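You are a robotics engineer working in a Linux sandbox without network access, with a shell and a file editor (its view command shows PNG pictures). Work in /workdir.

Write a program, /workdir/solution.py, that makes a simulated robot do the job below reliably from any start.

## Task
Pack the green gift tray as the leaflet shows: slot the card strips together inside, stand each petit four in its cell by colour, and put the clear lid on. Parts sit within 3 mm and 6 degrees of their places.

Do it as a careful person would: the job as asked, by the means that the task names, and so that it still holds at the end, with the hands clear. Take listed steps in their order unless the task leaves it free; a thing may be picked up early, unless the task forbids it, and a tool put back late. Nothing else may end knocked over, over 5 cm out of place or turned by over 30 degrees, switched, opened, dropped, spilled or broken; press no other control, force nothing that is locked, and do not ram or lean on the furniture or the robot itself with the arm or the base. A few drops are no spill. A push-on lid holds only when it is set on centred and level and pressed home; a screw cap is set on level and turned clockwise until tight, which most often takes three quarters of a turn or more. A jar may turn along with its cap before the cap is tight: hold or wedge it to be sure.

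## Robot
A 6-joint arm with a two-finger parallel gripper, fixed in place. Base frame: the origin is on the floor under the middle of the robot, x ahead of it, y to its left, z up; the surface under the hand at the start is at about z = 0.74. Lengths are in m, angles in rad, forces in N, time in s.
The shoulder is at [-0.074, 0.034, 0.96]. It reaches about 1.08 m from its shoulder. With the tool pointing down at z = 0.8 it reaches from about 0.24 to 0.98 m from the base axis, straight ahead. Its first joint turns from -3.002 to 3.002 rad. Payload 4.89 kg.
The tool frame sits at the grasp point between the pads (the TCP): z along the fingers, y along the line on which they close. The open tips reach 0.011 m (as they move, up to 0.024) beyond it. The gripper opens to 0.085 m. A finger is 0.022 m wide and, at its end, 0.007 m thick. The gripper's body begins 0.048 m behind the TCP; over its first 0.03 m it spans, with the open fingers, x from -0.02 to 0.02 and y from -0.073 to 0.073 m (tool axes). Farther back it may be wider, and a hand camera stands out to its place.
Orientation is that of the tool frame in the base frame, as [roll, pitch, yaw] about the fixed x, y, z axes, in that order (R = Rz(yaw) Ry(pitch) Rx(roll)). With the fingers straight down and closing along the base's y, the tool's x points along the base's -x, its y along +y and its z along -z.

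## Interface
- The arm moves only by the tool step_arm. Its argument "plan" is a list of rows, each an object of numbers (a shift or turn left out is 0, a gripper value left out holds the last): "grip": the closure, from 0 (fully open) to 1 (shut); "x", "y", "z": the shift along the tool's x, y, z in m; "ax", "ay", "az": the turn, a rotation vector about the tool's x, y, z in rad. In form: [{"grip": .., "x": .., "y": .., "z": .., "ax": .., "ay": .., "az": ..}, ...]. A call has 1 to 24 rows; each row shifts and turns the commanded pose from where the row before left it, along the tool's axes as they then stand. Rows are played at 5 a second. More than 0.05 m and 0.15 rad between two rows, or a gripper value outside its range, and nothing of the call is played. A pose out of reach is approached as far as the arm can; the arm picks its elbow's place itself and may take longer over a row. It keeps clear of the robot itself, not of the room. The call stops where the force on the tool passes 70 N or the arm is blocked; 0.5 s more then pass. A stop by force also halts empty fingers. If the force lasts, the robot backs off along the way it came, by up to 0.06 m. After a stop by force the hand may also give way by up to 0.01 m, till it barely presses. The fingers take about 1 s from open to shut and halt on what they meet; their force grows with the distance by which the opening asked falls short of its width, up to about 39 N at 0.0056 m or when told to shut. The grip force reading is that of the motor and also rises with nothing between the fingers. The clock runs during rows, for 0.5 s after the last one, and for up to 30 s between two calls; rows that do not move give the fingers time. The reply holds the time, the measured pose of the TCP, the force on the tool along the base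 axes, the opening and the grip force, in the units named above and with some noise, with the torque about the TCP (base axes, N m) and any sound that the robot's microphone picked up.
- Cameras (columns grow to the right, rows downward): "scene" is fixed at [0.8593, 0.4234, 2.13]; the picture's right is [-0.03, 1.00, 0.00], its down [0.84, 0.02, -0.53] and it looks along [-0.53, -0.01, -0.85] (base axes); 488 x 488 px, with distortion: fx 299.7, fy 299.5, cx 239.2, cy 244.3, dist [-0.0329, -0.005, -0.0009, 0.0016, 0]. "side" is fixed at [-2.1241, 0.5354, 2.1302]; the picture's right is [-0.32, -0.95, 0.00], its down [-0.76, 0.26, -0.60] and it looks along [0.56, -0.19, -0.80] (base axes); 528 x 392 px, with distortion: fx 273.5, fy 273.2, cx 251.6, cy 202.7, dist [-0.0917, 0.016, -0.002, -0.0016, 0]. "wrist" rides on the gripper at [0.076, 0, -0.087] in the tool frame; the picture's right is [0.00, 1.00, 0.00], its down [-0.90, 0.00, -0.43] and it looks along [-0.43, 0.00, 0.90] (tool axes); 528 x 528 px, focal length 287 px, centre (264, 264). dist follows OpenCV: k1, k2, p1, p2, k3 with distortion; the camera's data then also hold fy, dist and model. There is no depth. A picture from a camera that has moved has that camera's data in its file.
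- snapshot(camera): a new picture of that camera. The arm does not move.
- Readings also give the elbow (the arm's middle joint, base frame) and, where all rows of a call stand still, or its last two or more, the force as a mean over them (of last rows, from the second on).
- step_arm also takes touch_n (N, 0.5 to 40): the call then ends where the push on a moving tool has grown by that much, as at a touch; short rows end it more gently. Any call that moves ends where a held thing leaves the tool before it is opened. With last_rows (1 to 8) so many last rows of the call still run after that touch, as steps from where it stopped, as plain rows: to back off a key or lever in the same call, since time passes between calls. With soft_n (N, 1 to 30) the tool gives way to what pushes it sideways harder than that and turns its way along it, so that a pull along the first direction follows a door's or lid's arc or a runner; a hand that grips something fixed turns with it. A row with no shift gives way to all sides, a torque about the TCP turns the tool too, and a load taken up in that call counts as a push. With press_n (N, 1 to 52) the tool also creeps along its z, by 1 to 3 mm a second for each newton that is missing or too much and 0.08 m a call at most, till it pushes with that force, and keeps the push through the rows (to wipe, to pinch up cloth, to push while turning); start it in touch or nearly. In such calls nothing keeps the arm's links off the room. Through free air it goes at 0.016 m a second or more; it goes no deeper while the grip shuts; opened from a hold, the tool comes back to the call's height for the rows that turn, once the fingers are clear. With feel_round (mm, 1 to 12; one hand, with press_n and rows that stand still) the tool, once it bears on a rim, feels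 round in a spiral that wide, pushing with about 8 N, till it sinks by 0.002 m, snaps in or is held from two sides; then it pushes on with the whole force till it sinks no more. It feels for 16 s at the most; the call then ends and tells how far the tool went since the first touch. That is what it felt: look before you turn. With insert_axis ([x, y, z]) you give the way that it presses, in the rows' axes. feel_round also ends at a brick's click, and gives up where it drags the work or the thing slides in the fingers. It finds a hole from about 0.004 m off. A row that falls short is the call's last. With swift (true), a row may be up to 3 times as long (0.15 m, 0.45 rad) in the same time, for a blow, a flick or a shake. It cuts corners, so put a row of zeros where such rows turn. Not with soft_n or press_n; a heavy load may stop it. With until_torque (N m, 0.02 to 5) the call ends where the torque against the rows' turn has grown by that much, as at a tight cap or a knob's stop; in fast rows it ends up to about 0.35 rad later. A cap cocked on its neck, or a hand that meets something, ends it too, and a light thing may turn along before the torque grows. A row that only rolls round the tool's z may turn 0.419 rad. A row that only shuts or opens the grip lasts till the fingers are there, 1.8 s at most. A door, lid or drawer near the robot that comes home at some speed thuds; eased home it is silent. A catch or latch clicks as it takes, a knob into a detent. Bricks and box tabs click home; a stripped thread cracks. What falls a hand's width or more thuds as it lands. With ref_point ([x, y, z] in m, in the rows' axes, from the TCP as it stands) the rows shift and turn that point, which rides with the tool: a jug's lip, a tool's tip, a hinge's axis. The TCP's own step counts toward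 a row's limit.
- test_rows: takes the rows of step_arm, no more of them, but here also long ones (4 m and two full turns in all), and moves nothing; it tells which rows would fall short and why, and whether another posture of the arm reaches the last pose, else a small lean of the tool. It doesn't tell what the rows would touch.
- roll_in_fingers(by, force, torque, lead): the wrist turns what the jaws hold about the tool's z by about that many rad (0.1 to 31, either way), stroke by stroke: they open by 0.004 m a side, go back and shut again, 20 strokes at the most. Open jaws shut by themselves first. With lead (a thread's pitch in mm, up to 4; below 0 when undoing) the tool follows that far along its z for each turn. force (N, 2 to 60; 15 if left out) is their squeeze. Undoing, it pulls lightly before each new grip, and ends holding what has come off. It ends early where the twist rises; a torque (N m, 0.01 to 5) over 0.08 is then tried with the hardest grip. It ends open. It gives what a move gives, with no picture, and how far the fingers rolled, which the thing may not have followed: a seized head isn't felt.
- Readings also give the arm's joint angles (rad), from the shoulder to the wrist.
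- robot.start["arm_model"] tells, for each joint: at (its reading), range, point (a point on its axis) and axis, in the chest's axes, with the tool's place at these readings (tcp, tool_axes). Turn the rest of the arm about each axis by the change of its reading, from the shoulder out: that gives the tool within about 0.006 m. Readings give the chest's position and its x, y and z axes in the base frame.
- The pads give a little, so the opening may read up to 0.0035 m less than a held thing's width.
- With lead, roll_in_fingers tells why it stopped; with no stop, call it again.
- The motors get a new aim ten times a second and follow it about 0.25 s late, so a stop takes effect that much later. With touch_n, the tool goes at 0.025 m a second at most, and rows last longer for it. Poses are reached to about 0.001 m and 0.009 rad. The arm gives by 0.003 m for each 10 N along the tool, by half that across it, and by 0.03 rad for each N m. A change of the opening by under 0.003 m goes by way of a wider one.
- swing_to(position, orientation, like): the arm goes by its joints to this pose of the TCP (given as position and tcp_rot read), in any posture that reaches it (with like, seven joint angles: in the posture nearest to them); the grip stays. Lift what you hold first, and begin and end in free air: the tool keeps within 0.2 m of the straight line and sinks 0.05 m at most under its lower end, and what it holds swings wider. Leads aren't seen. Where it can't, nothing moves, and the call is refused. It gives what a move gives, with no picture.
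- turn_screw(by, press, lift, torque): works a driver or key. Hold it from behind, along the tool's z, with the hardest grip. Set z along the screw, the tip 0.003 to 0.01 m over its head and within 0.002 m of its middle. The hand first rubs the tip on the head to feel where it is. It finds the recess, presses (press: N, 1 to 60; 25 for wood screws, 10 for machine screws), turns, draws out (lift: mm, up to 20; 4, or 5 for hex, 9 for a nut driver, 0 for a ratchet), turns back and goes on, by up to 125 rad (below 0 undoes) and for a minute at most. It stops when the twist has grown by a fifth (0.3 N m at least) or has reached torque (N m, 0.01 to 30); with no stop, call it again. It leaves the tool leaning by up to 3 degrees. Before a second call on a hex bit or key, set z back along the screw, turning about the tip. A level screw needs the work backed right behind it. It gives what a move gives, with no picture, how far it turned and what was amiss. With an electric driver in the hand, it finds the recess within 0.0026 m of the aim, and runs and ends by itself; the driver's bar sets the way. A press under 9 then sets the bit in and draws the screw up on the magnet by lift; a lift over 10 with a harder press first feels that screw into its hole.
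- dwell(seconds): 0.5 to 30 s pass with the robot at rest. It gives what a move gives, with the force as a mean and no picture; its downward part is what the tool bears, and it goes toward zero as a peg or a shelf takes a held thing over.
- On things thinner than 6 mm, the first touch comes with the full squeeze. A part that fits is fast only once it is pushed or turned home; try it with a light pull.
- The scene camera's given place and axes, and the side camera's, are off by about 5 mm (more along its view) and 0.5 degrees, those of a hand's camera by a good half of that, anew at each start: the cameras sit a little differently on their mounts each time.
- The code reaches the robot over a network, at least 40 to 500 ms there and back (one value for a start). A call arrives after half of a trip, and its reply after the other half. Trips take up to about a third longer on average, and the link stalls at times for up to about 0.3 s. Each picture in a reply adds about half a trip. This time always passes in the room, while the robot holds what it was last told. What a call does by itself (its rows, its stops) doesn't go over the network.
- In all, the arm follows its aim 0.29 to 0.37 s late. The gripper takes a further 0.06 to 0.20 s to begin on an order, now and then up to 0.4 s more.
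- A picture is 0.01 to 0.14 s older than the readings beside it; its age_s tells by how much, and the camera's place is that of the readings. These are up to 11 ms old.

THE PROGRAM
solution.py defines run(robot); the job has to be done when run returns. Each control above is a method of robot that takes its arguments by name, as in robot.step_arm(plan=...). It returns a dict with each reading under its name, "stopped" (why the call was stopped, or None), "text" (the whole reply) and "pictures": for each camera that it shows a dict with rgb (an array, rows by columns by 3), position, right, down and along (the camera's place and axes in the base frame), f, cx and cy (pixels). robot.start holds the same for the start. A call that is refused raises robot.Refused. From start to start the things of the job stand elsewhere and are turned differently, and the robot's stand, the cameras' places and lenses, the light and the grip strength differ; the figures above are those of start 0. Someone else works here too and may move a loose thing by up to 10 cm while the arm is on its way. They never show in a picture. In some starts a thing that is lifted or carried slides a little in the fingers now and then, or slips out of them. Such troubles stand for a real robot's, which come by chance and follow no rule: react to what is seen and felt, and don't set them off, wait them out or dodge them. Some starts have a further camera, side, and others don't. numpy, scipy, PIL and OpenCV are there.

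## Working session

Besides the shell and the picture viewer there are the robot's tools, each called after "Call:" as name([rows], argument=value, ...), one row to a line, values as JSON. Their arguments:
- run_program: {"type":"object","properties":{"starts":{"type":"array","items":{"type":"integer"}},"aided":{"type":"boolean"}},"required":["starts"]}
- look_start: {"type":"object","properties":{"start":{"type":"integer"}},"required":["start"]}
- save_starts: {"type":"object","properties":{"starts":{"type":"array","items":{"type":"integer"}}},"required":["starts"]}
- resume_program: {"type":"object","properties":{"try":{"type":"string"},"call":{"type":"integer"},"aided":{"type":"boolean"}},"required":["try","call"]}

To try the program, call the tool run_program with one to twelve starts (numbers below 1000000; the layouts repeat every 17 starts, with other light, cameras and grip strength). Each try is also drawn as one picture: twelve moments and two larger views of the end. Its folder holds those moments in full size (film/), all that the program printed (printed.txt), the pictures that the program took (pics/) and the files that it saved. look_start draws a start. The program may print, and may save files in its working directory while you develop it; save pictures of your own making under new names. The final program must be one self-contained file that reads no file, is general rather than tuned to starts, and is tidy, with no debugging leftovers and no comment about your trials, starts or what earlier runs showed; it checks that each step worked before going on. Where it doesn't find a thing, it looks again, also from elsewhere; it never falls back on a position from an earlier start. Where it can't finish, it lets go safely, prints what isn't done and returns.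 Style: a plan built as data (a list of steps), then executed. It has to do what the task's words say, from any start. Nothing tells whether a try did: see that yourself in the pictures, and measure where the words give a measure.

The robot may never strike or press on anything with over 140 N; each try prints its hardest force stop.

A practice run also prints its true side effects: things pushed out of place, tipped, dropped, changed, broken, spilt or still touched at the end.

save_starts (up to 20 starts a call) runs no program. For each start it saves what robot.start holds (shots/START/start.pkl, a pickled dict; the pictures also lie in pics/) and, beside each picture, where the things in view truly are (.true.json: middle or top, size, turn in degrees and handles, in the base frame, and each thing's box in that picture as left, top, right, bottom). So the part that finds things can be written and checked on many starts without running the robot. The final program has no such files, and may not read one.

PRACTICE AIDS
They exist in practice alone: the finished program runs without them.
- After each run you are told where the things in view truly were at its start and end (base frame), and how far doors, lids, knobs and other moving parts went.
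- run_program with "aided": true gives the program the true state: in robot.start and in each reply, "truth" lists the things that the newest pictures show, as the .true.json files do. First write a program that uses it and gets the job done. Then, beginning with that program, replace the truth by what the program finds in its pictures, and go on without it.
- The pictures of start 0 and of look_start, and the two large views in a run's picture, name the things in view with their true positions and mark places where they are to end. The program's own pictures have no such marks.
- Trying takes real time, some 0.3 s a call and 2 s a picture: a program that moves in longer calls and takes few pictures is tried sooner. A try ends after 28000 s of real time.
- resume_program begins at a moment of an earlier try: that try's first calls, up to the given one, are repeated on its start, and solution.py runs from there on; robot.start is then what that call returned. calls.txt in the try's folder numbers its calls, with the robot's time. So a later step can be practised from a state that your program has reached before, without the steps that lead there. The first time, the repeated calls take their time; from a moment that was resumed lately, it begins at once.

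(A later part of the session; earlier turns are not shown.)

View /workdir/v/a.png

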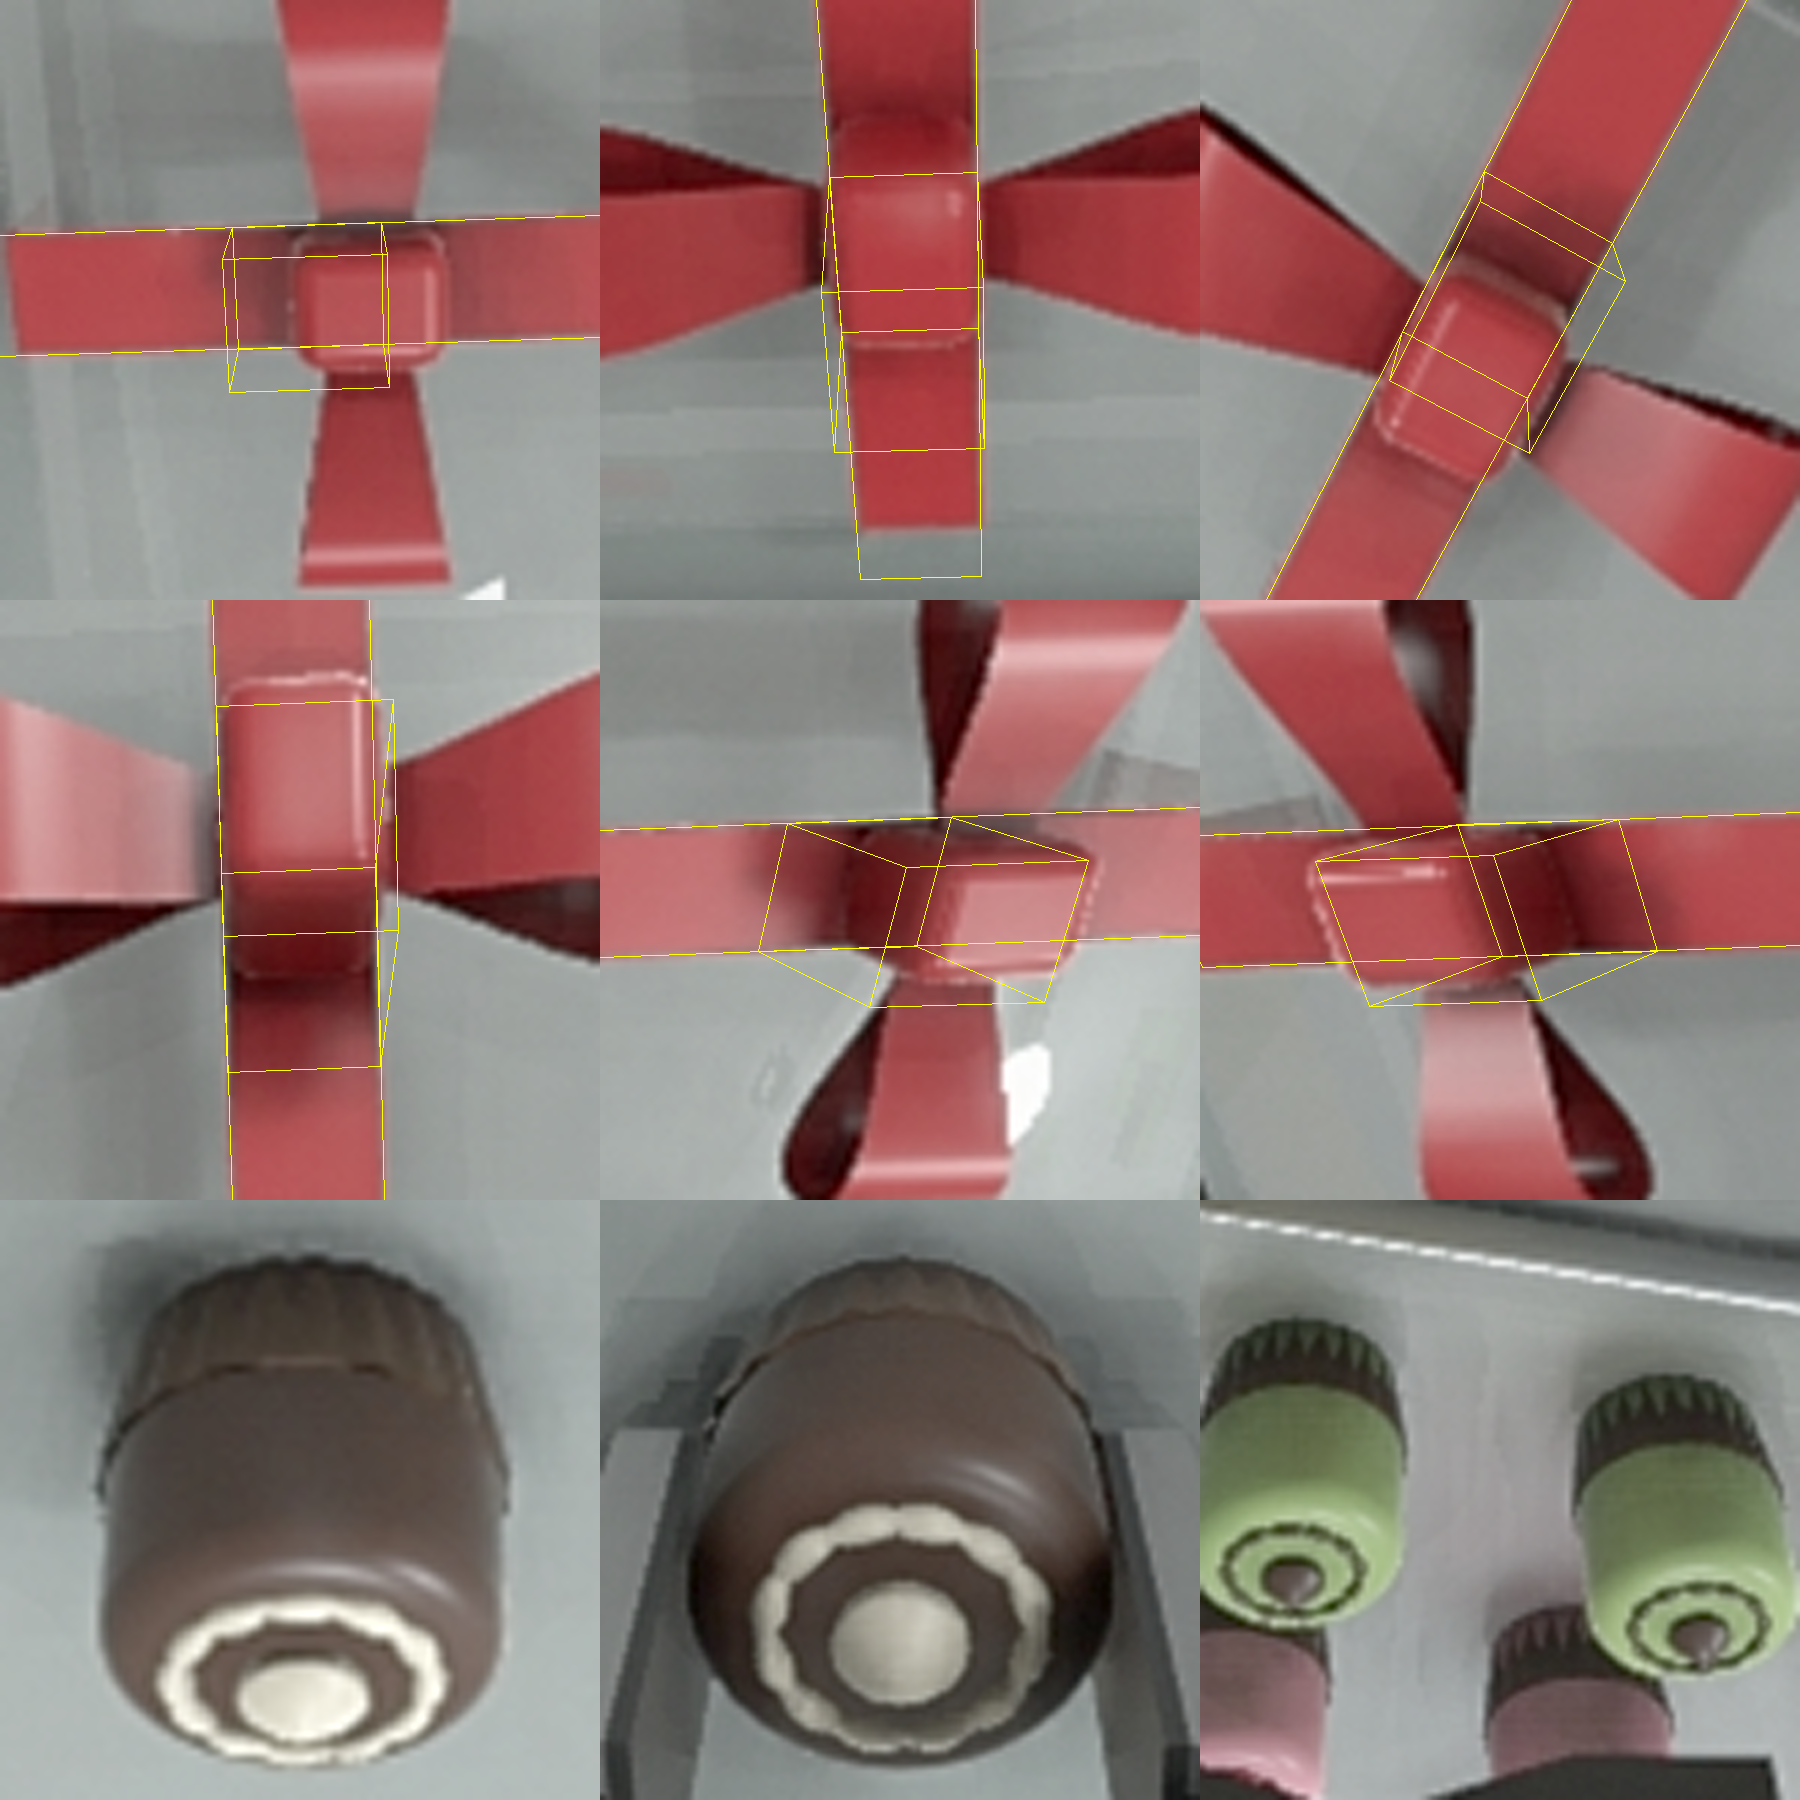

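```bash
cd /workdir && ls -la . dev runs v | head -120 && cat dev/base.py && cat dev/fit1.py dev/fit2.py
```

```text
.:
total 44
drwxr-xr-x  8 agent agent 4096 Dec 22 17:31 .
drwxr-xr-x 22 root  root  4096 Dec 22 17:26 ..
drwxr-xr-x  2 agent agent 4096 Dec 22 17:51 dev
-rw-r--r--  1 agent agent  865 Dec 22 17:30 dev_mont.py
drwxr-xr-x  2 agent agent 4096 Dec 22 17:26 pics
drwxr-xr-x  6 agent agent 4096 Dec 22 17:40 runs
drwxr-xr-x 19 agent agent 4096 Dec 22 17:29 shots
-rw-r--r--  1 agent agent 4203 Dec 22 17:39 solution.py
drwxr-xr-x  3 agent agent 4096 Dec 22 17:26 start0
drwxr-xr-x  2 agent agent 4096 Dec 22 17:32 v

dev:
total 56
drwxr-xr-x 2 agent agent 4096 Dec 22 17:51 .
drwxr-xr-x 8 agent agent 4096 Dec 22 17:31 ..
-rw-r--r-- 1 agent agent 2695 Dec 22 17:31 base.py
-rw-r--r-- 1 agent agent  362 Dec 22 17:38 crop.py
-rw-r--r-- 1 agent agent 1208 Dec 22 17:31 ex1.py
-rw-r--r-- 1 agent agent 2026 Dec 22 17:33 ex2.py
-rw-r--r-- 1 agent agent 1508 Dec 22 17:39 ex3.py
-rw-r--r-- 1 agent agent 4219 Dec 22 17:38 fit1.py
-rw-r--r-- 1 agent agent 2792 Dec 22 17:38 fit2.py
-rw-r--r-- 1 agent agent  921 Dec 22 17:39 fit3.py
-rw-r--r-- 1 agent agent 1128 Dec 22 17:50 fit4.py
-rw-r--r-- 1 agent agent 1195 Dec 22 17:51 fit5.py
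-rw-r--r-- 1 agent agent  280 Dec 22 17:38 x15.npy

runs:
total 24
drwxr-xr-x 6 agent agent 4096 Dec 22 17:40 .
drwxr-xr-x 8 agent agent 4096 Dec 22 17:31 ..
drwxr-xr-x 3 agent agent 4096 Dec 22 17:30 002_start1
drwxr-xr-x 4 agent agent 4096 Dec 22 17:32 003_start15
drwxr-xr-x 4 agent agent 4096 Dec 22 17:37 004_start15
drwxr-xr-x 4 agent agent 4096 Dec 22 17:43 005_start15

v:
total 16740
drwxr-xr-x 2 agent agent    4096 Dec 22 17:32 .
drwxr-xr-x 8 agent agent    4096 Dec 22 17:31 ..
-rw-r--r-- 1 agent agent 2411369 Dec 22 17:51 a.png
-rw-r--r-- 1 agent agent 2627837 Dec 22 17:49 b.png
-rw-r--r-- 1 agent agent 3136212 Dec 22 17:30 scene_a.png
-rw-r--r-- 1 agent agent 2626647 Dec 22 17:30 scene_b.png
-rw-r--r-- 1 agent agent 3381015 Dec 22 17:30 wrist_a.png
-rw-r--r-- 1 agent agent 2939340 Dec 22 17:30 wrist_b.png
import numpy as np, cv2, pickle
from scipy.spatial.transform import Rotation as Rot
def rpy(r): return Rot.from_euler('xyz',r).as_matrix()
def down(yaw,pitch=0.0):
    # camera looks toward heading yaw; pitch>0 tips fingers toward heading
    return Rot.from_euler('z',yaw).as_matrix()@Rot.from_euler('y',-pitch).as_matrix()@np.diag([-1.,1,-1])
CAM=np.array([0.076,0,-0.087])
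class Arm:
    def __init__(s,robot):
        s.r=robot; s.last=robot.start; s.sync(); s.n=0; s.log=[]
    def sync(s):
        s.p=np.array(s.last['position']); s.R=rpy(s.last['tcp_rot'])
    def rows(s,p,R,step=0.045,turn=0.14,grip=None,n=None):
        d=np.array(p)-s.p; w=Rot.from_matrix(s.R.T@R).as_rotvec()
        n=n or max(1,int(np.ceil(max(np.linalg.norm(d)/step,np.linalg.norm(w)/turn))))
        out=[];Rk=s.R
        for k in range(n):
            l=Rk.T@d/n
            row=dict(x=l[0],y=l[1],z=l[2],ax=w[0]/n,ay=w[1]/n,az=w[2]/n)
            if grip is not None: row['grip']=grip
            out.append({a:float(b) for a,b in row.items()}); Rk=Rk@Rot.from_rotvec(w/n).as_matrix()
        s.p=np.array(p,float); s.R=R
        return out
    def play(s,rows,**kw):
        for i in range(0,len(rows),24):
            s.last=s.r.step_arm(plan=rows[i:i+24],**kw)
            if s.last['stopped']:
                print('STOP',s.last['stopped']); s.sync(); break
        return s.last
    def go(s,p,R=None,grip=None,step=0.045,hold=0,**kw):
        r=s.play(s.rows(p,s.R if R is None else R,grip=grip,step=step)+[{'x':0.}]*hold,**kw)
        s.report('go')
        return r
    def grip(s,g,hold=2):
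        r=s.play([{'grip':g}]+[{'x':0.}]*hold); s.report('grip %.3f'%g); return r
    def report(s,tag):
        l=s.last
        print(tag,'t',l['clock'],'pos',l['position'],'err mm',np.round((np.array(l['position'])-s.p)*1000,1),'rot',np.round(Rot.from_matrix(rpy(l['tcp_rot'])@s.R.T).as_rotvec(),4),'F',l['force'],'T',l['torque'],'w',l['gripper_width'],'gf',l['grasp_force'],'pics',list(l.get('pictures',{})))
    def snap(s,name,cam='wrist'):
        r=s.r.snapshot(camera=cam)
        pickle.dump(r,open('%s.pkl'%name,'wb'))
        cv2.imwrite('%s.png'%name,r['pictures'][cam]['rgb'][:,:,::-1])
        return r
    def camat(s,c,R,**kw):
        return s.go(np.array(c)-R@CAM,R,hold=1,**kw)
def ray(pic,u,v):
    return np.array(pic['along'])+np.array(pic['right'])*(u-pic['cx'])/pic['f']+np.array(pic['down'])*(v-pic['cy'])/pic['f']
def hit(pic,u,v,z):
    d=ray(pic,u,v); c=np.array(pic['position']); return c+d*(z-c[2])/d[2]
def proj(pic,P):
    q=np.asarray(P)-pic['position']; z=q@pic['along']
    return np.stack([pic['cx']+pic['f']*(q@pic['right'])/z,pic['cy']+pic['f']*(q@pic['down'])/z],-1)
import sys,glob;sys.path.insert(0,'dev')
from base import *
from scipy.optimize import least_squares
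from scipy.ndimage import map_coordinates, gaussian_filter1d
class View:
    def __init__(s,f):
        r=pickle.load(open(f,'rb')); p=r['pictures']['wrist']; s.r=r
        s.rgb=p['rgb'];s.c0=np.array(p['position']);M=np.stack([p['right'],p['down'],p['along']],1)
        U,_,V=np.linalg.svd(M); s.R0=U@V; s.f=p['f']; s.pp=np.array([p['cx'],p['cy']])
        s.set(np.zeros(6))
    def set(s,h):
        s.c=s.c0+s.R0@h[:3]; s.R=s.R0@Rot.from_rotvec(h[3:6]).as_matrix()
    def proj(s,P):
        q=(P-s.c)@s.R; return s.pp-0.5+s.f*q[...,:2]/q[...,2:]
    def hit(s,uv,z):
        d=np.concatenate([(np.array(uv)-s.pp+.5)/s.f,[1]])@s.R.T; return s.c+d*(z-s.c[2])/d[2]
def edges(img,a,b,reach):
    # a: Nx2 points, b: Nx2 unit normals (toward bright); returns offset, strength
    t=np.arange(-reach-2,reach+2.01,0.5); tan=np.stack([-b[:,1],b[:,0]],1)
    pts=a[:,None,None]+b[:,None,None]*t[None,:,None,None]+tan[:,None,None]*np.arange(-2,3)[None,None,:,None]
    pr=map_coordinates(img,[pts[...,1],pts[...,0]],order=1,mode='nearest').mean(2)
    g=gaussian_filter1d(pr,1.2,axis=1,order=1)*2
    k=np.argmax(g[:,4:-4],1)+4; i=np.arange(len(a))
    y0,y1,y2=g[i,k-1],g[i,k],g[i,k+1]
    off=t[k]+0.5*np.clip(0.5*(y0-y2)/np.minimum(y0-2*y1+y2,-1e-9),-1,1)
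    return off,y1
def place(pose,P):
    c,s=np.cos(pose[2]),np.sin(pose[2])
    return np.stack([pose[0]+c*P[...,0]-s*P[...,1],pose[1]+s*P[...,0]+c*P[...,1],pose[3]+P[...,2]],-1)
def fingers(uv):
    u,v=uv[:,0],uv[:,1]
    return (v>305)&((np.abs(u-264)>85)|(v>440))|(u<6)|(v<6)|(u>521)
def tray_pts(view,pose,g):
    # returns list of (axis,sign,s,kind) ; kind: outer/inner, top/bottom
    c=view.c-[pose[0],pose[1],0]; cl=np.array([np.cos(pose[2])*c[0]+np.sin(pose[2])*c[1],-np.sin(pose[2])*c[0]+np.cos(pose[2])*c[1]])
    out=[]
    for ax in (0,1):
        for sg in (-1,1):
            ss=np.linspace(-.13,.13,40) if ax==1 else np.r_[np.linspace(-.04,-.012,10),np.linspace(.012,.04,10)]
            d=sg*cl[ax]-g[ax]
            for s in ss:
                out.append((ax,sg,s,1,d<0.003)); out.append((ax,sg,s,0,d>0))
    return np.array(out,float)
def tray_xyz(K,g,shift=0):
    ax=K[:,0].astype(int); outer=K[:,3]; top=K[:,4]
    w=np.array(g[:2])[ax]+outer*g[2]+shift*(2*outer-1)+top*(2*outer-1)*g[5]
    P=np.zeros((len(K),3)); i=np.arange(len(K))
    P[i,ax]=K[:,1]*w; P[i,1-ax]=K[:,2]; P[:,2]=np.where(top>0,g[3],g[4])
    return P
if __name__=='__main__':
    V=[View(f) for f in sorted(glob.glob('runs/004_start15/tray_*.pkl')+glob.glob('runs/004_start15/guide_*.pkl'))]
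    x=np.r_[np.zeros(6),0.567,0.143,np.radians(-88),0.74, 0.145,0.049,0.0015,0.024,0.002,0,0,0]
    for reach in (8,5,3,2,2):
        obs=[]
        for v in V:
            v.set(x[:6]); pose=x[6:10]; g=x[10:16]
            K=tray_pts(v,pose,g); a=v.proj(place(pose,tray_xyz(K,g)))
            K2=K.copy();K2[:,2]+=1e-3; t=v.proj(place(pose,tray_xyz(K2,g)))-a; n=np.stack([-t[:,1],t[:,0]],1); n/=np.linalg.norm(n,axis=1)[:,None]
            n*=np.sign(((v.proj(place(pose,tray_xyz(K,g,1e-3)))-a)*n).sum(1))[:,None]
            off,st=edges(v.rgb[...,0].astype(float),a,n,reach)
            ok=~fingers(a)&(st>5)&~((K[:,3]==0)&(K[:,4]==1)&False)
            obs.append((v,K[ok],(a+n*off[:,None])[ok],n[ok]))
        def res(x,split=False):
            r=[]
            for v,K,m,n in obs:
                v.set(x[:6]); v.f=286.8+x[17]; r.append(((v.proj(place(x[6:10],tray_xyz(K,x[10:16])))-m)*n).sum(1)+x[16])
            if split: return r
            return np.r_[np.concatenate(r),(x[13]-0.024)*1e6,x[17]*float(sys.argv[1])]
        s=least_squares(res,x,loss='soft_l1',f_scale=0.2,x_scale='jac'); x=s.x
        print(reach,np.round(x[:3]*1e3,2),np.round(np.degrees(x[3:6]),3),np.round(x[6:8],5),np.degrees(x[8]).round(3),x[9].round(5),np.round(x[10:16]*1e3,2),x[16:].round(3),np.median(np.abs(s.fun)))
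    for (v,K,m,n),r in zip(obs,res(x,True)):
        print(' '.join('%5.2f'%np.median(r[(K[:,0]==ax)&(K[:,1]==sg)&(K[:,3]==o)]) if ((K[:,0]==ax)&(K[:,1]==sg)&(K[:,3]==o)).any() else '  -  ' for ax in (0,1) for sg in (-1,1) for o in (0,1)))
    np.save('dev/x15.npy',x)
import sys,glob;sys.path.insert(0,'dev')
from fit1 import *
# g: inner half L, inner half W, t, top, floor, t_top, z_ch
def section(g):
    return np.array([[0,g[4]],[0,g[3]],[g[5],g[3]],[g[2],g[6]],[g[2],g[4]]])
def tray_pts(view,pose,g):
    c=view.c-[pose[0],pose[1],pose[3]]; cl=np.array([np.cos(pose[2])*c[0]+np.sin(pose[2])*c[1],-np.sin(pose[2])*c[0]+np.cos(pose[2])*c[1]])
    out=[];S=section(g)
    for ax in (0,1):
        for sg in (-1,1):
            ss=np.linspace(-.125,.125,40) if ax==1 else np.r_[np.linspace(-.036,-.014,10),np.linspace(.014,.036,10)]
            ang=(S[:,0]+g[ax]-sg*cl[ax])/(c[2]-S[:,1])
            for s in ss:
                out.append((ax,sg,s,1,np.argmax(ang))); out.append((ax,sg,s,0,np.argmin(ang)))
    return np.array(out,float)
def tray_xyz(K,g,shift=0):
    ax=K[:,0].astype(int); outer=K[:,3]; S=section(g)[K[:,4].astype(int)]
    w=np.array(g[:2])[ax]+S[:,0]+shift*(2*outer-1)
    P=np.zeros((len(K),3)); i=np.arange(len(K))
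    P[i,ax]=K[:,1]*w; P[i,1-ax]=K[:,2]; P[:,2]=S[:,1]
    return P
if __name__=='__main__':
    V=[View(f) for f in sorted(glob.glob('runs/004_start15/tray_*.pkl')+glob.glob('runs/004_start15/guide_*.pkl'))]
    x=np.r_[np.zeros(6),0.567,0.143,np.radians(-88),0.74, 0.144,0.048,0.003,0.024,0.003,0.0006,0.017,0,0]
    for reach in (8,5,3,2,2,2):
        obs=[]
        for v in V:
            v.set(x[:6]); pose=x[6:10]; g=x[10:17]
            K=tray_pts(v,pose,g); a=v.proj(place(pose,tray_xyz(K,g)))
            K2=K.copy();K2[:,2]+=1e-3; t=v.proj(place(pose,tray_xyz(K2,g)))-a; n=np.stack([-t[:,1],t[:,0]],1); n/=np.linalg.norm(n,axis=1)[:,None]
            n*=np.sign(((v.proj(place(pose,tray_xyz(K,g,1e-3)))-a)*n).sum(1))[:,None]
            off,st=edges(v.rgb[...,0]-0.55*v.rgb[...,1],a,n,reach)
            ok=~fingers(a)&(st>3)
            obs.append((v,K[ok],(a+n*off[:,None])[ok],n[ok]))
        def res(x,split=False):
            r=[]
            for v,K,m,n in obs:
                v.set(x[:6]); v.f=286.8+x[18]; r.append(((v.proj(place(x[6:10],tray_xyz(K,x[10:17])))-m)*n).sum(1)+x[17])
            if split: return r
            return np.r_[np.concatenate(r),(x[13]-0.024)*1e6,x[18]*float(sys.argv[1])]
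        s=least_squares(res,x,loss='soft_l1',f_scale=0.2,x_scale='jac'); x=s.x
        np.set_printoptions(suppress=True,linewidth=200)
        print(reach,np.round(x[:3]*1e3,2),np.round(np.degrees(x[3:6]),3),np.round(x[6:8],5),np.degrees(x[8]).round(3),x[9].round(5),np.round(x[10:17]*1e3,2),x[17:].round(3),np.median(np.abs(s.fun)).round(3))
    for (v,K,m,n),r in zip(obs,res(x,True)):
        print(' '.join('%5.2f(%d)'%(np.median(r[k]),K[k,4][0]) if (k:=(K[:,0]==ax)&(K[:,1]==sg)&(K[:,3]==o)).any() else '  -     ' for ax in (0,1) for sg in (-1,1) for o in (0,1)))
    np.save('dev/x15.npy',x)
```

```bash
cd /workdir && cat dev/ex3.py; cat dev_mont.py dev/crop.py; ls runs/*; cat runs/005_start15/printed.txt | head -60
```

```text
def run(robot):
    a=Arm(robot)
    log=[]
    def mv(p,R=None,hold=1,tag=''):
        a.play(a.rows(p,a.R if R is None else R)+[{'x':0.}]*hold)
        l=a.last; log.append((tag,a.p.copy(),a.R.copy(),l['position'],l['tcp_rot'],l['joint angles']))
    mv([0.5,0.3,0.95],down(0.5),3)
    for ax in range(3):
        e=np.eye(3)[ax]
        for s in [1]*14+[-1]*14:
            mv(a.p+e*s*0.0004,tag='ax%d'%ax,hold=0)
    for s in [1]*8+[-1]*8:
        mv(a.p,Rot.from_euler('z',s*0.0015).as_matrix()@a.R,tag='yaw',hold=0)
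    for k in range(3):
        for s in [-1]*8+[1]*8: mv(a.p+[0,0,s*0.01],tag='z',hold=1)
    pickle.dump((log,robot.start['arm_model']),open('log.pkl','wb'))
    # strips
    yaw=np.radians(-11); n=np.array([np.cos(yaw),np.sin(yaw),0])
    for name,c,off in (('short',[0.45,-0.071,0.772],0.0),):
        R=down(yaw); c=np.array(c)
        a.go(c+[0,0,0.1],R,grip=0.8,hold=3); a.snap(name+'_0')
        a.go(c+[0,0,0.04],hold=1); a.snap(name+'_1')
        a.go(c+[0,0,0.014],hold=1,step=0.01);a.snap(name+'_2')
        a.grip(1.0); a.snap(name+'_3')
        a.go(c+[0,0,0.04],step=0.005,hold=1); a.go(c+[0,0,0.15],hold=1); a.snap(name+'_4')
        a.go([0.35,0.1,1.1])
        cam=np.array(robot.start['pictures']['scene']['position']); al=robot.start['pictures']['scene']['along']
        a.go(cam+al*0.30+[0,0,0.03],down(np.radians(63)),hold=2); a.snap(name+'_s','scene'); a.snap(name+'_5')
        a.go(cam+al*0.22+[0,0,0.02],down(np.radians(63)),hold=2); a.snap(name+'_t','scene')
import sys,cv2,numpy as np
def mont(files,out,cols=3,sz=None,labels=None):
    ims=[]
    for i,f in enumerate(files):
        im=cv2.imread(f) if isinstance(f,str) else f
        if sz: im=cv2.resize(im,(sz,int(sz*im.shape[0]/im.shape[1])),interpolation=cv2.INTER_AREA if sz<im.shape[1] else cv2.INTER_CUBIC)
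        if labels: 
            im=im.copy(); cv2.putText(im,str(labels[i]),(5,20),0,0.6,(0,255,255),2)
        ims.append(im)
    h=max(i.shape[0] for i in ims);w=max(i.shape[1] for i in ims)
    rows=(len(ims)+cols-1)//cols
    M=np.zeros((rows*h,cols*w,3),np.uint8)
    for k,im in enumerate(ims):
        M[k//cols*h:k//cols*h+im.shape[0],k%cols*w:k%cols*w+im.shape[1]]=im
    cv2.imwrite(out,M)
if __name__=='__main__':
    mont(sys.argv[4:],sys.argv[1],int(sys.argv[2]),int(sys.argv[3]) or None,labels=[f.split('/')[-1][:-4] for f in sys.argv[4:]])
import cv2,sys,numpy as np
sys.path.insert(0,'.')
from dev_mont import mont
def crop(f,u,v,r,sz=600,gain=1.0):
    im=cv2.imread(f) if isinstance(f,str) else f
    im=cv2.copyMakeBorder(im,r,r,r,r,cv2.BORDER_CONSTANT)[v:v+2*r,u:u+2*r]
    im=np.clip(255*(im/255.)**(1/gain),0,255).astype(np.uint8)
    return cv2.resize(im,(sz,sz),interpolation=cv2.INTER_CUBIC)
runs/002_start1:
pics

runs/003_start15:
calls.txt
film
film.png
leaf_0.pkl
leaf_0.png
leaf_1.pkl
leaf_1.png
leaf_2.pkl
leaf_2.png
leaf_3.pkl
leaf_3.png
leaf_4.pkl
leaf_4.png
leaf_5.pkl
leaf_5.png
leaf_6.pkl
leaf_6.png
leaf_7.pkl
leaf_7.png
leaf_8.pkl
leaf_8.png
leaf_all.pkl
leaf_all.png
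lid_side.pkl
lid_side.png
pics
printed.txt
rack_long.pkl
rack_long.png
rack_short.pkl
rack_short.png
rack_side.pkl
rack_side.png
solution.py
tray_end.pkl
tray_end.png
tray_side.pkl
tray_side.png
tray_top.pkl
tray_top.png

runs/004_start15:
calls.txt
film
film.png
grip_00.pkl
grip_00.png
grip_03.pkl
grip_03.png
grip_05.pkl
grip_05.png
grip_06.pkl
grip_06.png
grip_08.pkl
grip_08.png
grip_09.pkl
grip_09.png
grip_10.pkl
grip_10.png
guide_a.pkl
guide_a.png
guide_b.pkl
guide_b.png
lid_00.pkl
lid_00.png
lid_01.pkl
lid_01.png
lid_02.pkl
lid_02.png
lid_03.pkl
lid_03.png
lid_04.pkl
lid_04.png
lid_05.pkl
lid_05.png
lid_06.pkl
lid_06.png
mid.pkl
mid.png
pf_00.pkl
pf_00.png
pf_01.pkl
pf_01.png
pf_02.pkl
pf_02.png
pf_03.pkl
pf_03.png
pf_04.pkl
pf_04.png
pf_side.pkl
pf_side.png
pics
printed.txt
rack_00.pkl
rack_00.png
rack_01.pkl
rack_01.png
rack_02.pkl
rack_02.png
rack_03.pkl
rack_03.png
rack_04.pkl
rack_04.png
rack_05.pkl
rack_05.png
solution.py
tray_00.pkl
tray_00.png
tray_01.pkl
tray_01.png
tray_02.pkl
tray_02.png
tray_03.pkl
tray_03.png
tray_04.pkl
tray_04.png
tray_05.pkl
tray_05.png
tray_06.pkl
tray_06.png
tray_07.pkl
tray_07.png
tray_08.pkl
tray_08.png
tray_09.pkl
tray_09.png
tray_10.pkl
tray_10.png
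tray_11.pkl
tray_11.png
tray_12.pkl
tray_12.png
tray_13.pkl
tray_13.png

runs/005_start15:
calls.txt
film
film.png
log.pkl
pics
printed.txt
short_0.pkl
short_0.png
short_1.pkl
short_1.png
short_2.pkl
short_2.png
short_3.pkl
short_3.png
short_4.pkl
short_4.png
short_5.pkl
short_5.png
short_s.pkl
short_s.png
short_t.pkl
short_t.png
solution.py
go t 163.2 pos [0.4492, -0.0725, 0.8724] err mm [-0.8 -1.5  0.4] rot [-0.0006  0.0001  0.0034] F [0.0, 0.3, -0.6] T [-0.01, 0.0, 0.0] w 0.0164 gf 0.1 pics []
go t 164.9 pos [0.4492, -0.0714, 0.8119] err mm [-0.8 -0.4 -0.1] rot [-0.0006  0.0001  0.0034] F [-1.0, 0.5, 0.3] T [0.02, -0.01, -0.02] w 0.0164 gf 0.1 pics []
go t 166.7 pos [0.4502, -0.0712, 0.7863] err mm [ 0.2 -0.2  0.3] rot [-0.0006  0.0001  0.0034] F [0.0, -0.7, -0.1] T [-0.01, -0.03, 0.0] w 0.0164 gf 0.1 pics []
grip 1.000 t 169.0 pos [0.4502, -0.0711, 0.7864] err mm [ 0.2 -0.1  0.4] rot [-0.0006  0.0001  0.0014] F [-0.4, 0.8, 0.0] T [0.01, -0.01, -0.06] w 0.0019 gf 28.1 pics []
go t 171.4 pos [0.451, -0.0707, 0.8118] err mm [ 1.   0.3 -0.2] rot [-0.0006  0.0001  0.0034] F [0.3, 0.1, -0.5] T [0.03, 0.0, 0.03] w 0.0019 gf 28.2 pics []
go t 173.0 pos [0.4507, -0.0703, 0.9207] err mm [ 0.7  0.7 -1.3] rot [-0.0002  0.0021  0.0034] F [-0.1, 0.2, 0.2] T [0.02, 0.01, 0.01] w 0.0019 gf 28.7 pics []
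go t 175.2 pos [0.3497, 0.1003, 1.0995] err mm [-0.3  0.3 -0.5] rot [-0.0006  0.0001  0.0034] F [0.1, 0.5, 0.6] T [-0.02, 0.05, 0.01] w 0.0019 gf 27.6 pics []
go t 178.4 pos [0.2594, 0.3946, 1.1303] err mm [-0.1  0.9  0.8] rot [-0.0025 -0.0005  0.002 ] F [-0.5, -0.7, -0.1] T [-0.01, 0.01, -0.03] w 0.0019 gf 27.8 pics []
go t 180.5 pos [0.2047, 0.4211, 1.1711] err mm [ 0.5 -0.6  0.9] rot [-0.0021  0.0004  0.002 ] F [-0.3, -0.7, -0.6] T [-0.03, -0.01, -0.03] w 0.0019 gf 28.3 pics []
```

```bash
cd /workdir && python3 dev_mont.py v/a.png 3 528 runs/003_start15/leaf_all.png runs/003_start15/tray_top.png runs/003_start15/rack_short.png runs/003_start15/lid_side.png runs/004_start15/pf_00.png runs/005_start15/short_4.png; cat shots/15/pics/000_wrist.true.json | head -c 2500
```

```text
{"time_s": 0.0, "things": [{"name": "green gift tray", "centre": [0.567, 0.143, 0.752], "size": [0.306, 0.114, 0.024], "yaw": -88.0, "tilt": 0, "foot_top_z": [0.74, 0.764], "box": [233, 226, 501, 319]}, {"name": "long card strip", "centre": [0.495, -0.207, 0.759], "size": [0.287, 0.002, 0.026], "yaw": -11.0, "tilt": 0, "foot_top_z": [0.746, 0.772], "box": [22, 66, 70, 332]}, {"name": "short card strip", "centre": [0.45, -0.071, 0.759], "size": [0.095, 0.002, 0.026], "yaw": -11.0, "tilt": 0, "foot_top_z": [0.746, 0.772], "box": [165, 130, 178, 227]}, {"name": "short card strip", "centre": [0.443, -0.11, 0.759], "size": [0.095, 0.002, 0.026], "yaw": -11.0, "tilt": 0, "foot_top_z": [0.746, 0.772], "box": [125, 121, 136, 220]}, {"name": "short card strip", "centre": [0.435, -0.149, 0.759], "size": [0.095, 0.002, 0.026], "yaw": -11.0, "tilt": 0, "foot_top_z": [0.746, 0.772], "box": [80, 112, 99, 213]}, {"name": "short card strip", "centre": [0.588, -0.097, 0.759], "size": [0.095, 0.002, 0.026], "yaw":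 -11.0, "tilt": 0, "foot_top_z": [0.746, 0.772], "box": [160, 257, 170, 331]}, {"name": "short card strip", "centre": [0.58, -0.137, 0.759], "size": [0.095, 0.002, 0.026], "yaw": -11.0, "tilt": 0, "foot_top_z": [0.746, 0.772], "box": [127, 251, 136, 324]}, {"name": "brown chocolate petit four", "centre": [0.44, 0.646, 0.757], "size": [0.033, 0.033, 0.035], "yaw": 1.0, "tilt": 0, "foot_top_z": [0.74, 0.775]}, {"name": "pink raspberry petit four", "centre": [0.362, 0.472, 0.757], "size": [0.033, 0.033, 0.035], "yaw": 58.0, "tilt": 0, "foot_top_z": [0.74, 0.775]}, {"name": "green pistachio petit four", "centre": [0.333, 0.385, 0.757], "size": [0.033, 0.033, 0.035], "yaw": 94.0, "tilt": 0, "foot_top_z": [0.74, 0.775]}, {"name": "brown chocolate petit four", "centre": [0.475, 0.522, 0.761], "size": [0.033, 0.033, 0.035], "yaw": 73.0, "tilt": 0, "foot_top_z": [0.744, 0.779]}, {"name": "pink raspberry petit four", "centre": [0.455, 0.441, 0.761], "size": [0.033, 0.033, 0.035], "yaw": -98.0, "tilt": 0, "foot_top_z": [0.744, 0.779]}, {"name": "green pistachio petit four", "centre": [0.463, 0.388, 0.761], "size": [0.033, 0.033, 0.035], "yaw": -102.0, "tilt": 0, "foot_top_z": [0.744, 0.779]}, {"name": "green pistachio petit four", "centre": [0.522, 0.375, 0.761], "size": [0.033, 0.033, 0.035], "yaw": -102.0, "tilt": 0, "foot_top_z": [0.744, 0.779]}, {"name": "pink raspberry petit four", "centre": [0.534, 0.434, 0.761], "size": [0.033, 0.033, 0.035], "yaw": -102.0, "tilt": 0, 
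```

View /workdir/v/a.png

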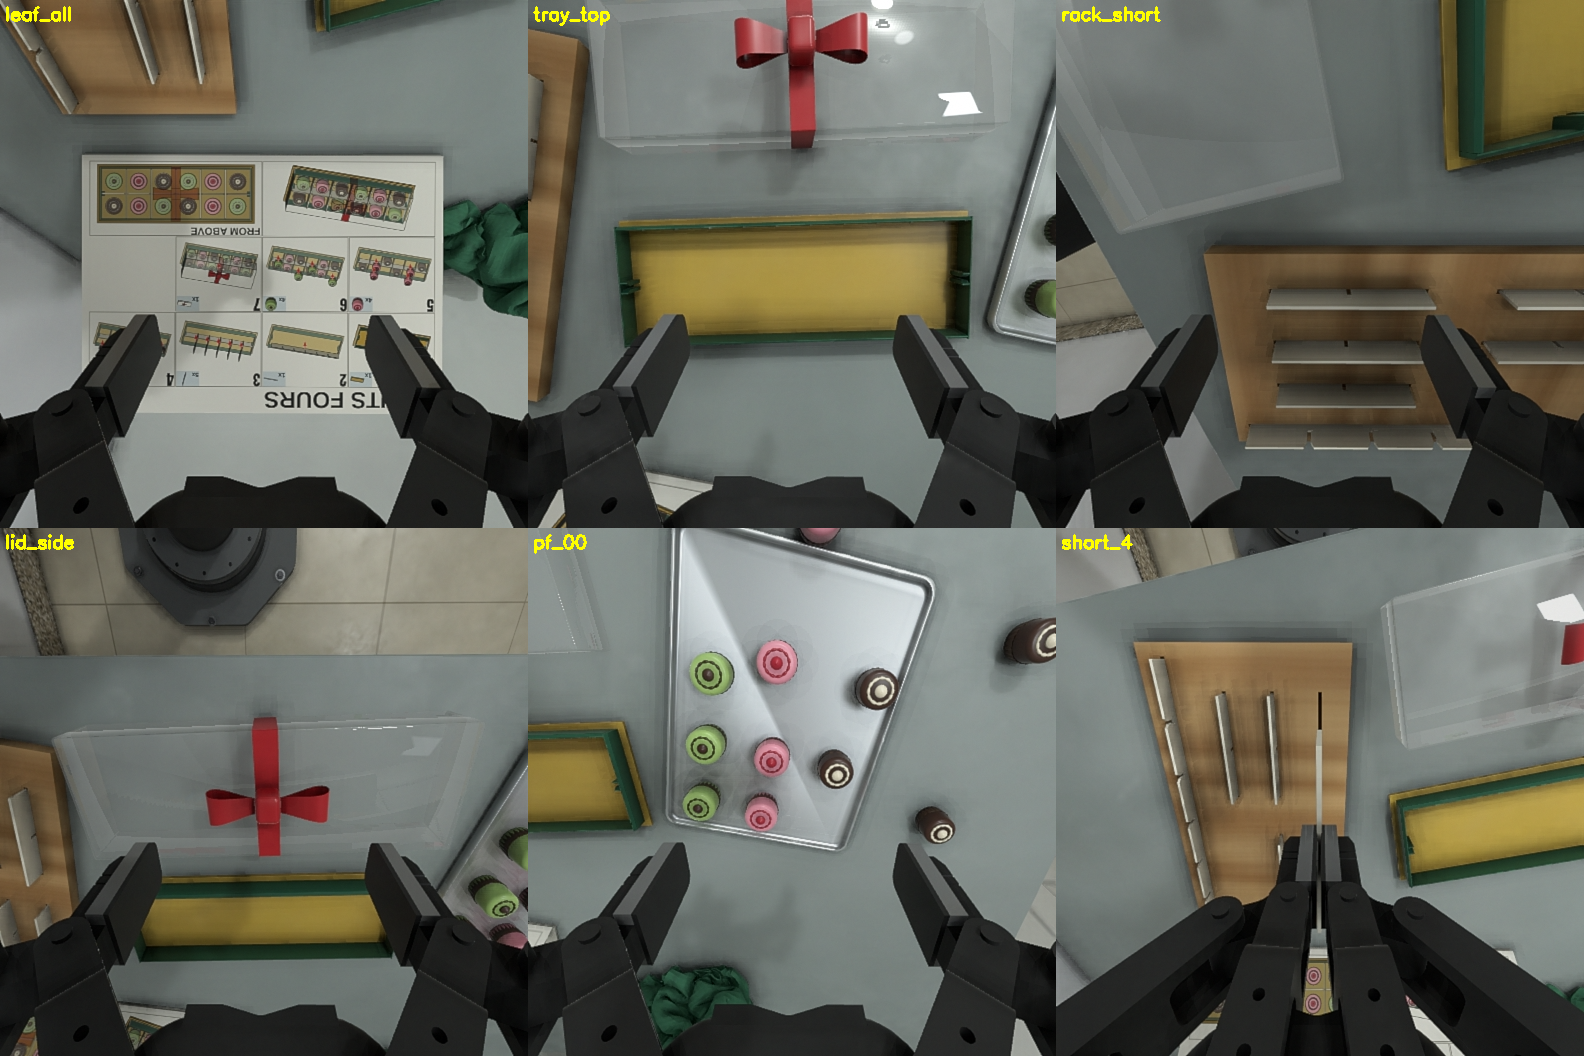

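```bash
cd /workdir && cat > dev/lay.py <<'E'
import json,glob,numpy as np
def things(s):
    T=[]
    for f in glob.glob(f'shots/{s}/pics/*.true.json'):
        for t in json.load(open(f))['things']:
            if not any(t['name']==u['name'] and t.get('centre')==u.get('centre') for u in T): T.append(t)
    return T
if __name__=='__main__':
  for s in range(17):
    T=things(s); pol=lambda t:(np.hypot(*t['centre'][:2]),np.degrees(np.arctan2(t['centre'][1],t['centre'][0])))
    tr=[t for t in T if 'gift tray' in t['name']][0]; lg=[t for t in T if 'long' in t['name']][0]
    pf=np.array([pol(t) for t in T if 'petit' in t['name']])
    print(s,'tray r%.2f h%.0f yaw%.0f'%(*pol(tr),tr['yaw']),'long r%.2f h%.0f yaw%.0f'%(*pol(lg),lg['yaw']),'pf',len(pf),pf.min(0).round(2),pf.max(0).round(2),[t['name'] for t in T if not any(k in t['name'] for k in('petit','strip','gift tray'))])
E
python3 dev/lay.py; python3 dev_mont.py v/a.png 6 300 $(for i in $(seq 0 16); do echo shots/$i/pics/000_scene.png; done)
```

```text
0 tray r0.68 h58 yaw-58 long r0.61 h25 yaw36 pf 11 [ 0.54 72.97] [ 0.87 94.7 ] []
1 tray r0.79 h49 yaw-49 long r0.77 h23 yaw45 pf 9 [ 0.59 65.85] [ 0.85 84.63] []
2 tray r0.80 h47 yaw-63 long r0.81 h21 yaw53 pf 9 [ 0.67 65.85] [ 0.95 87.47] []
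3 tray r0.59 h45 yaw-43 long r0.69 h14 yaw57 pf 9 [ 0.46 66.45] [ 0.7  84.46] []
4 tray r0.69 h57 yaw-44 long r0.67 h26 yaw50 pf 9 [ 0.55 75.93] [ 0.84 97.38] []
5 tray r0.71 h56 yaw132 long r0.61 h24 yaw45 pf 9 [ 0.56 75.93] [ 0.82 96.49] []
6 tray r0.71 h45 yaw-40 long r0.77 h16 yaw43 pf 9 [ 0.54 63.54] [ 0.81 87.22] []
7 tray r0.61 h40 yaw-44 long r0.71 h8 yaw43 pf 9 [ 0.44 62.14] [ 0.66 88.92] []
8 tray r0.68 h44 yaw-44 long r0.70 h13 yaw34 pf 9 [ 0.51 64.95] [ 0.81 86.42] []
9 tray r0.61 h45 yaw128 long r0.66 h12 yaw38 pf 9 [ 0.47 66.45] [ 0.8 89.6] []
10 tray r0.65 h59 yaw-55 long r0.58 h26 yaw40 pf 9 [ 0.53 78.  ] [ 0.96 92.1 ] []
11 tray r0.71 h57 yaw-45 long r0.66 h27 yaw57 pf 9 [ 0.56 75.93] [ 0.93 90.32] []
12 tray r0.59 h55 yaw-42 long r0.60 h21 yaw47 pf 10 [ 0.53 72.07] [ 0.88 94.48] []
13 tray r0.68 h47 yaw134 long r0.73 h17 yaw51 pf 9 [ 0.61 63.54] [ 0.84 81.72] []
14 tray r0.78 h49 yaw-55 long r0.76 h22 yaw36 pf 9 [ 0.6  65.85] [ 0.95 83.01] []
15 tray r0.58 h14 yaw-88 long r0.54 h-23 yaw-11 pf 9 [ 0.51 35.69] [ 0.78 55.74] []
16 tray r0.65 h45 yaw-45 long r0.72 h14 yaw61 pf 9 [ 0.51 63.02] [ 0.84 85.49] []
```

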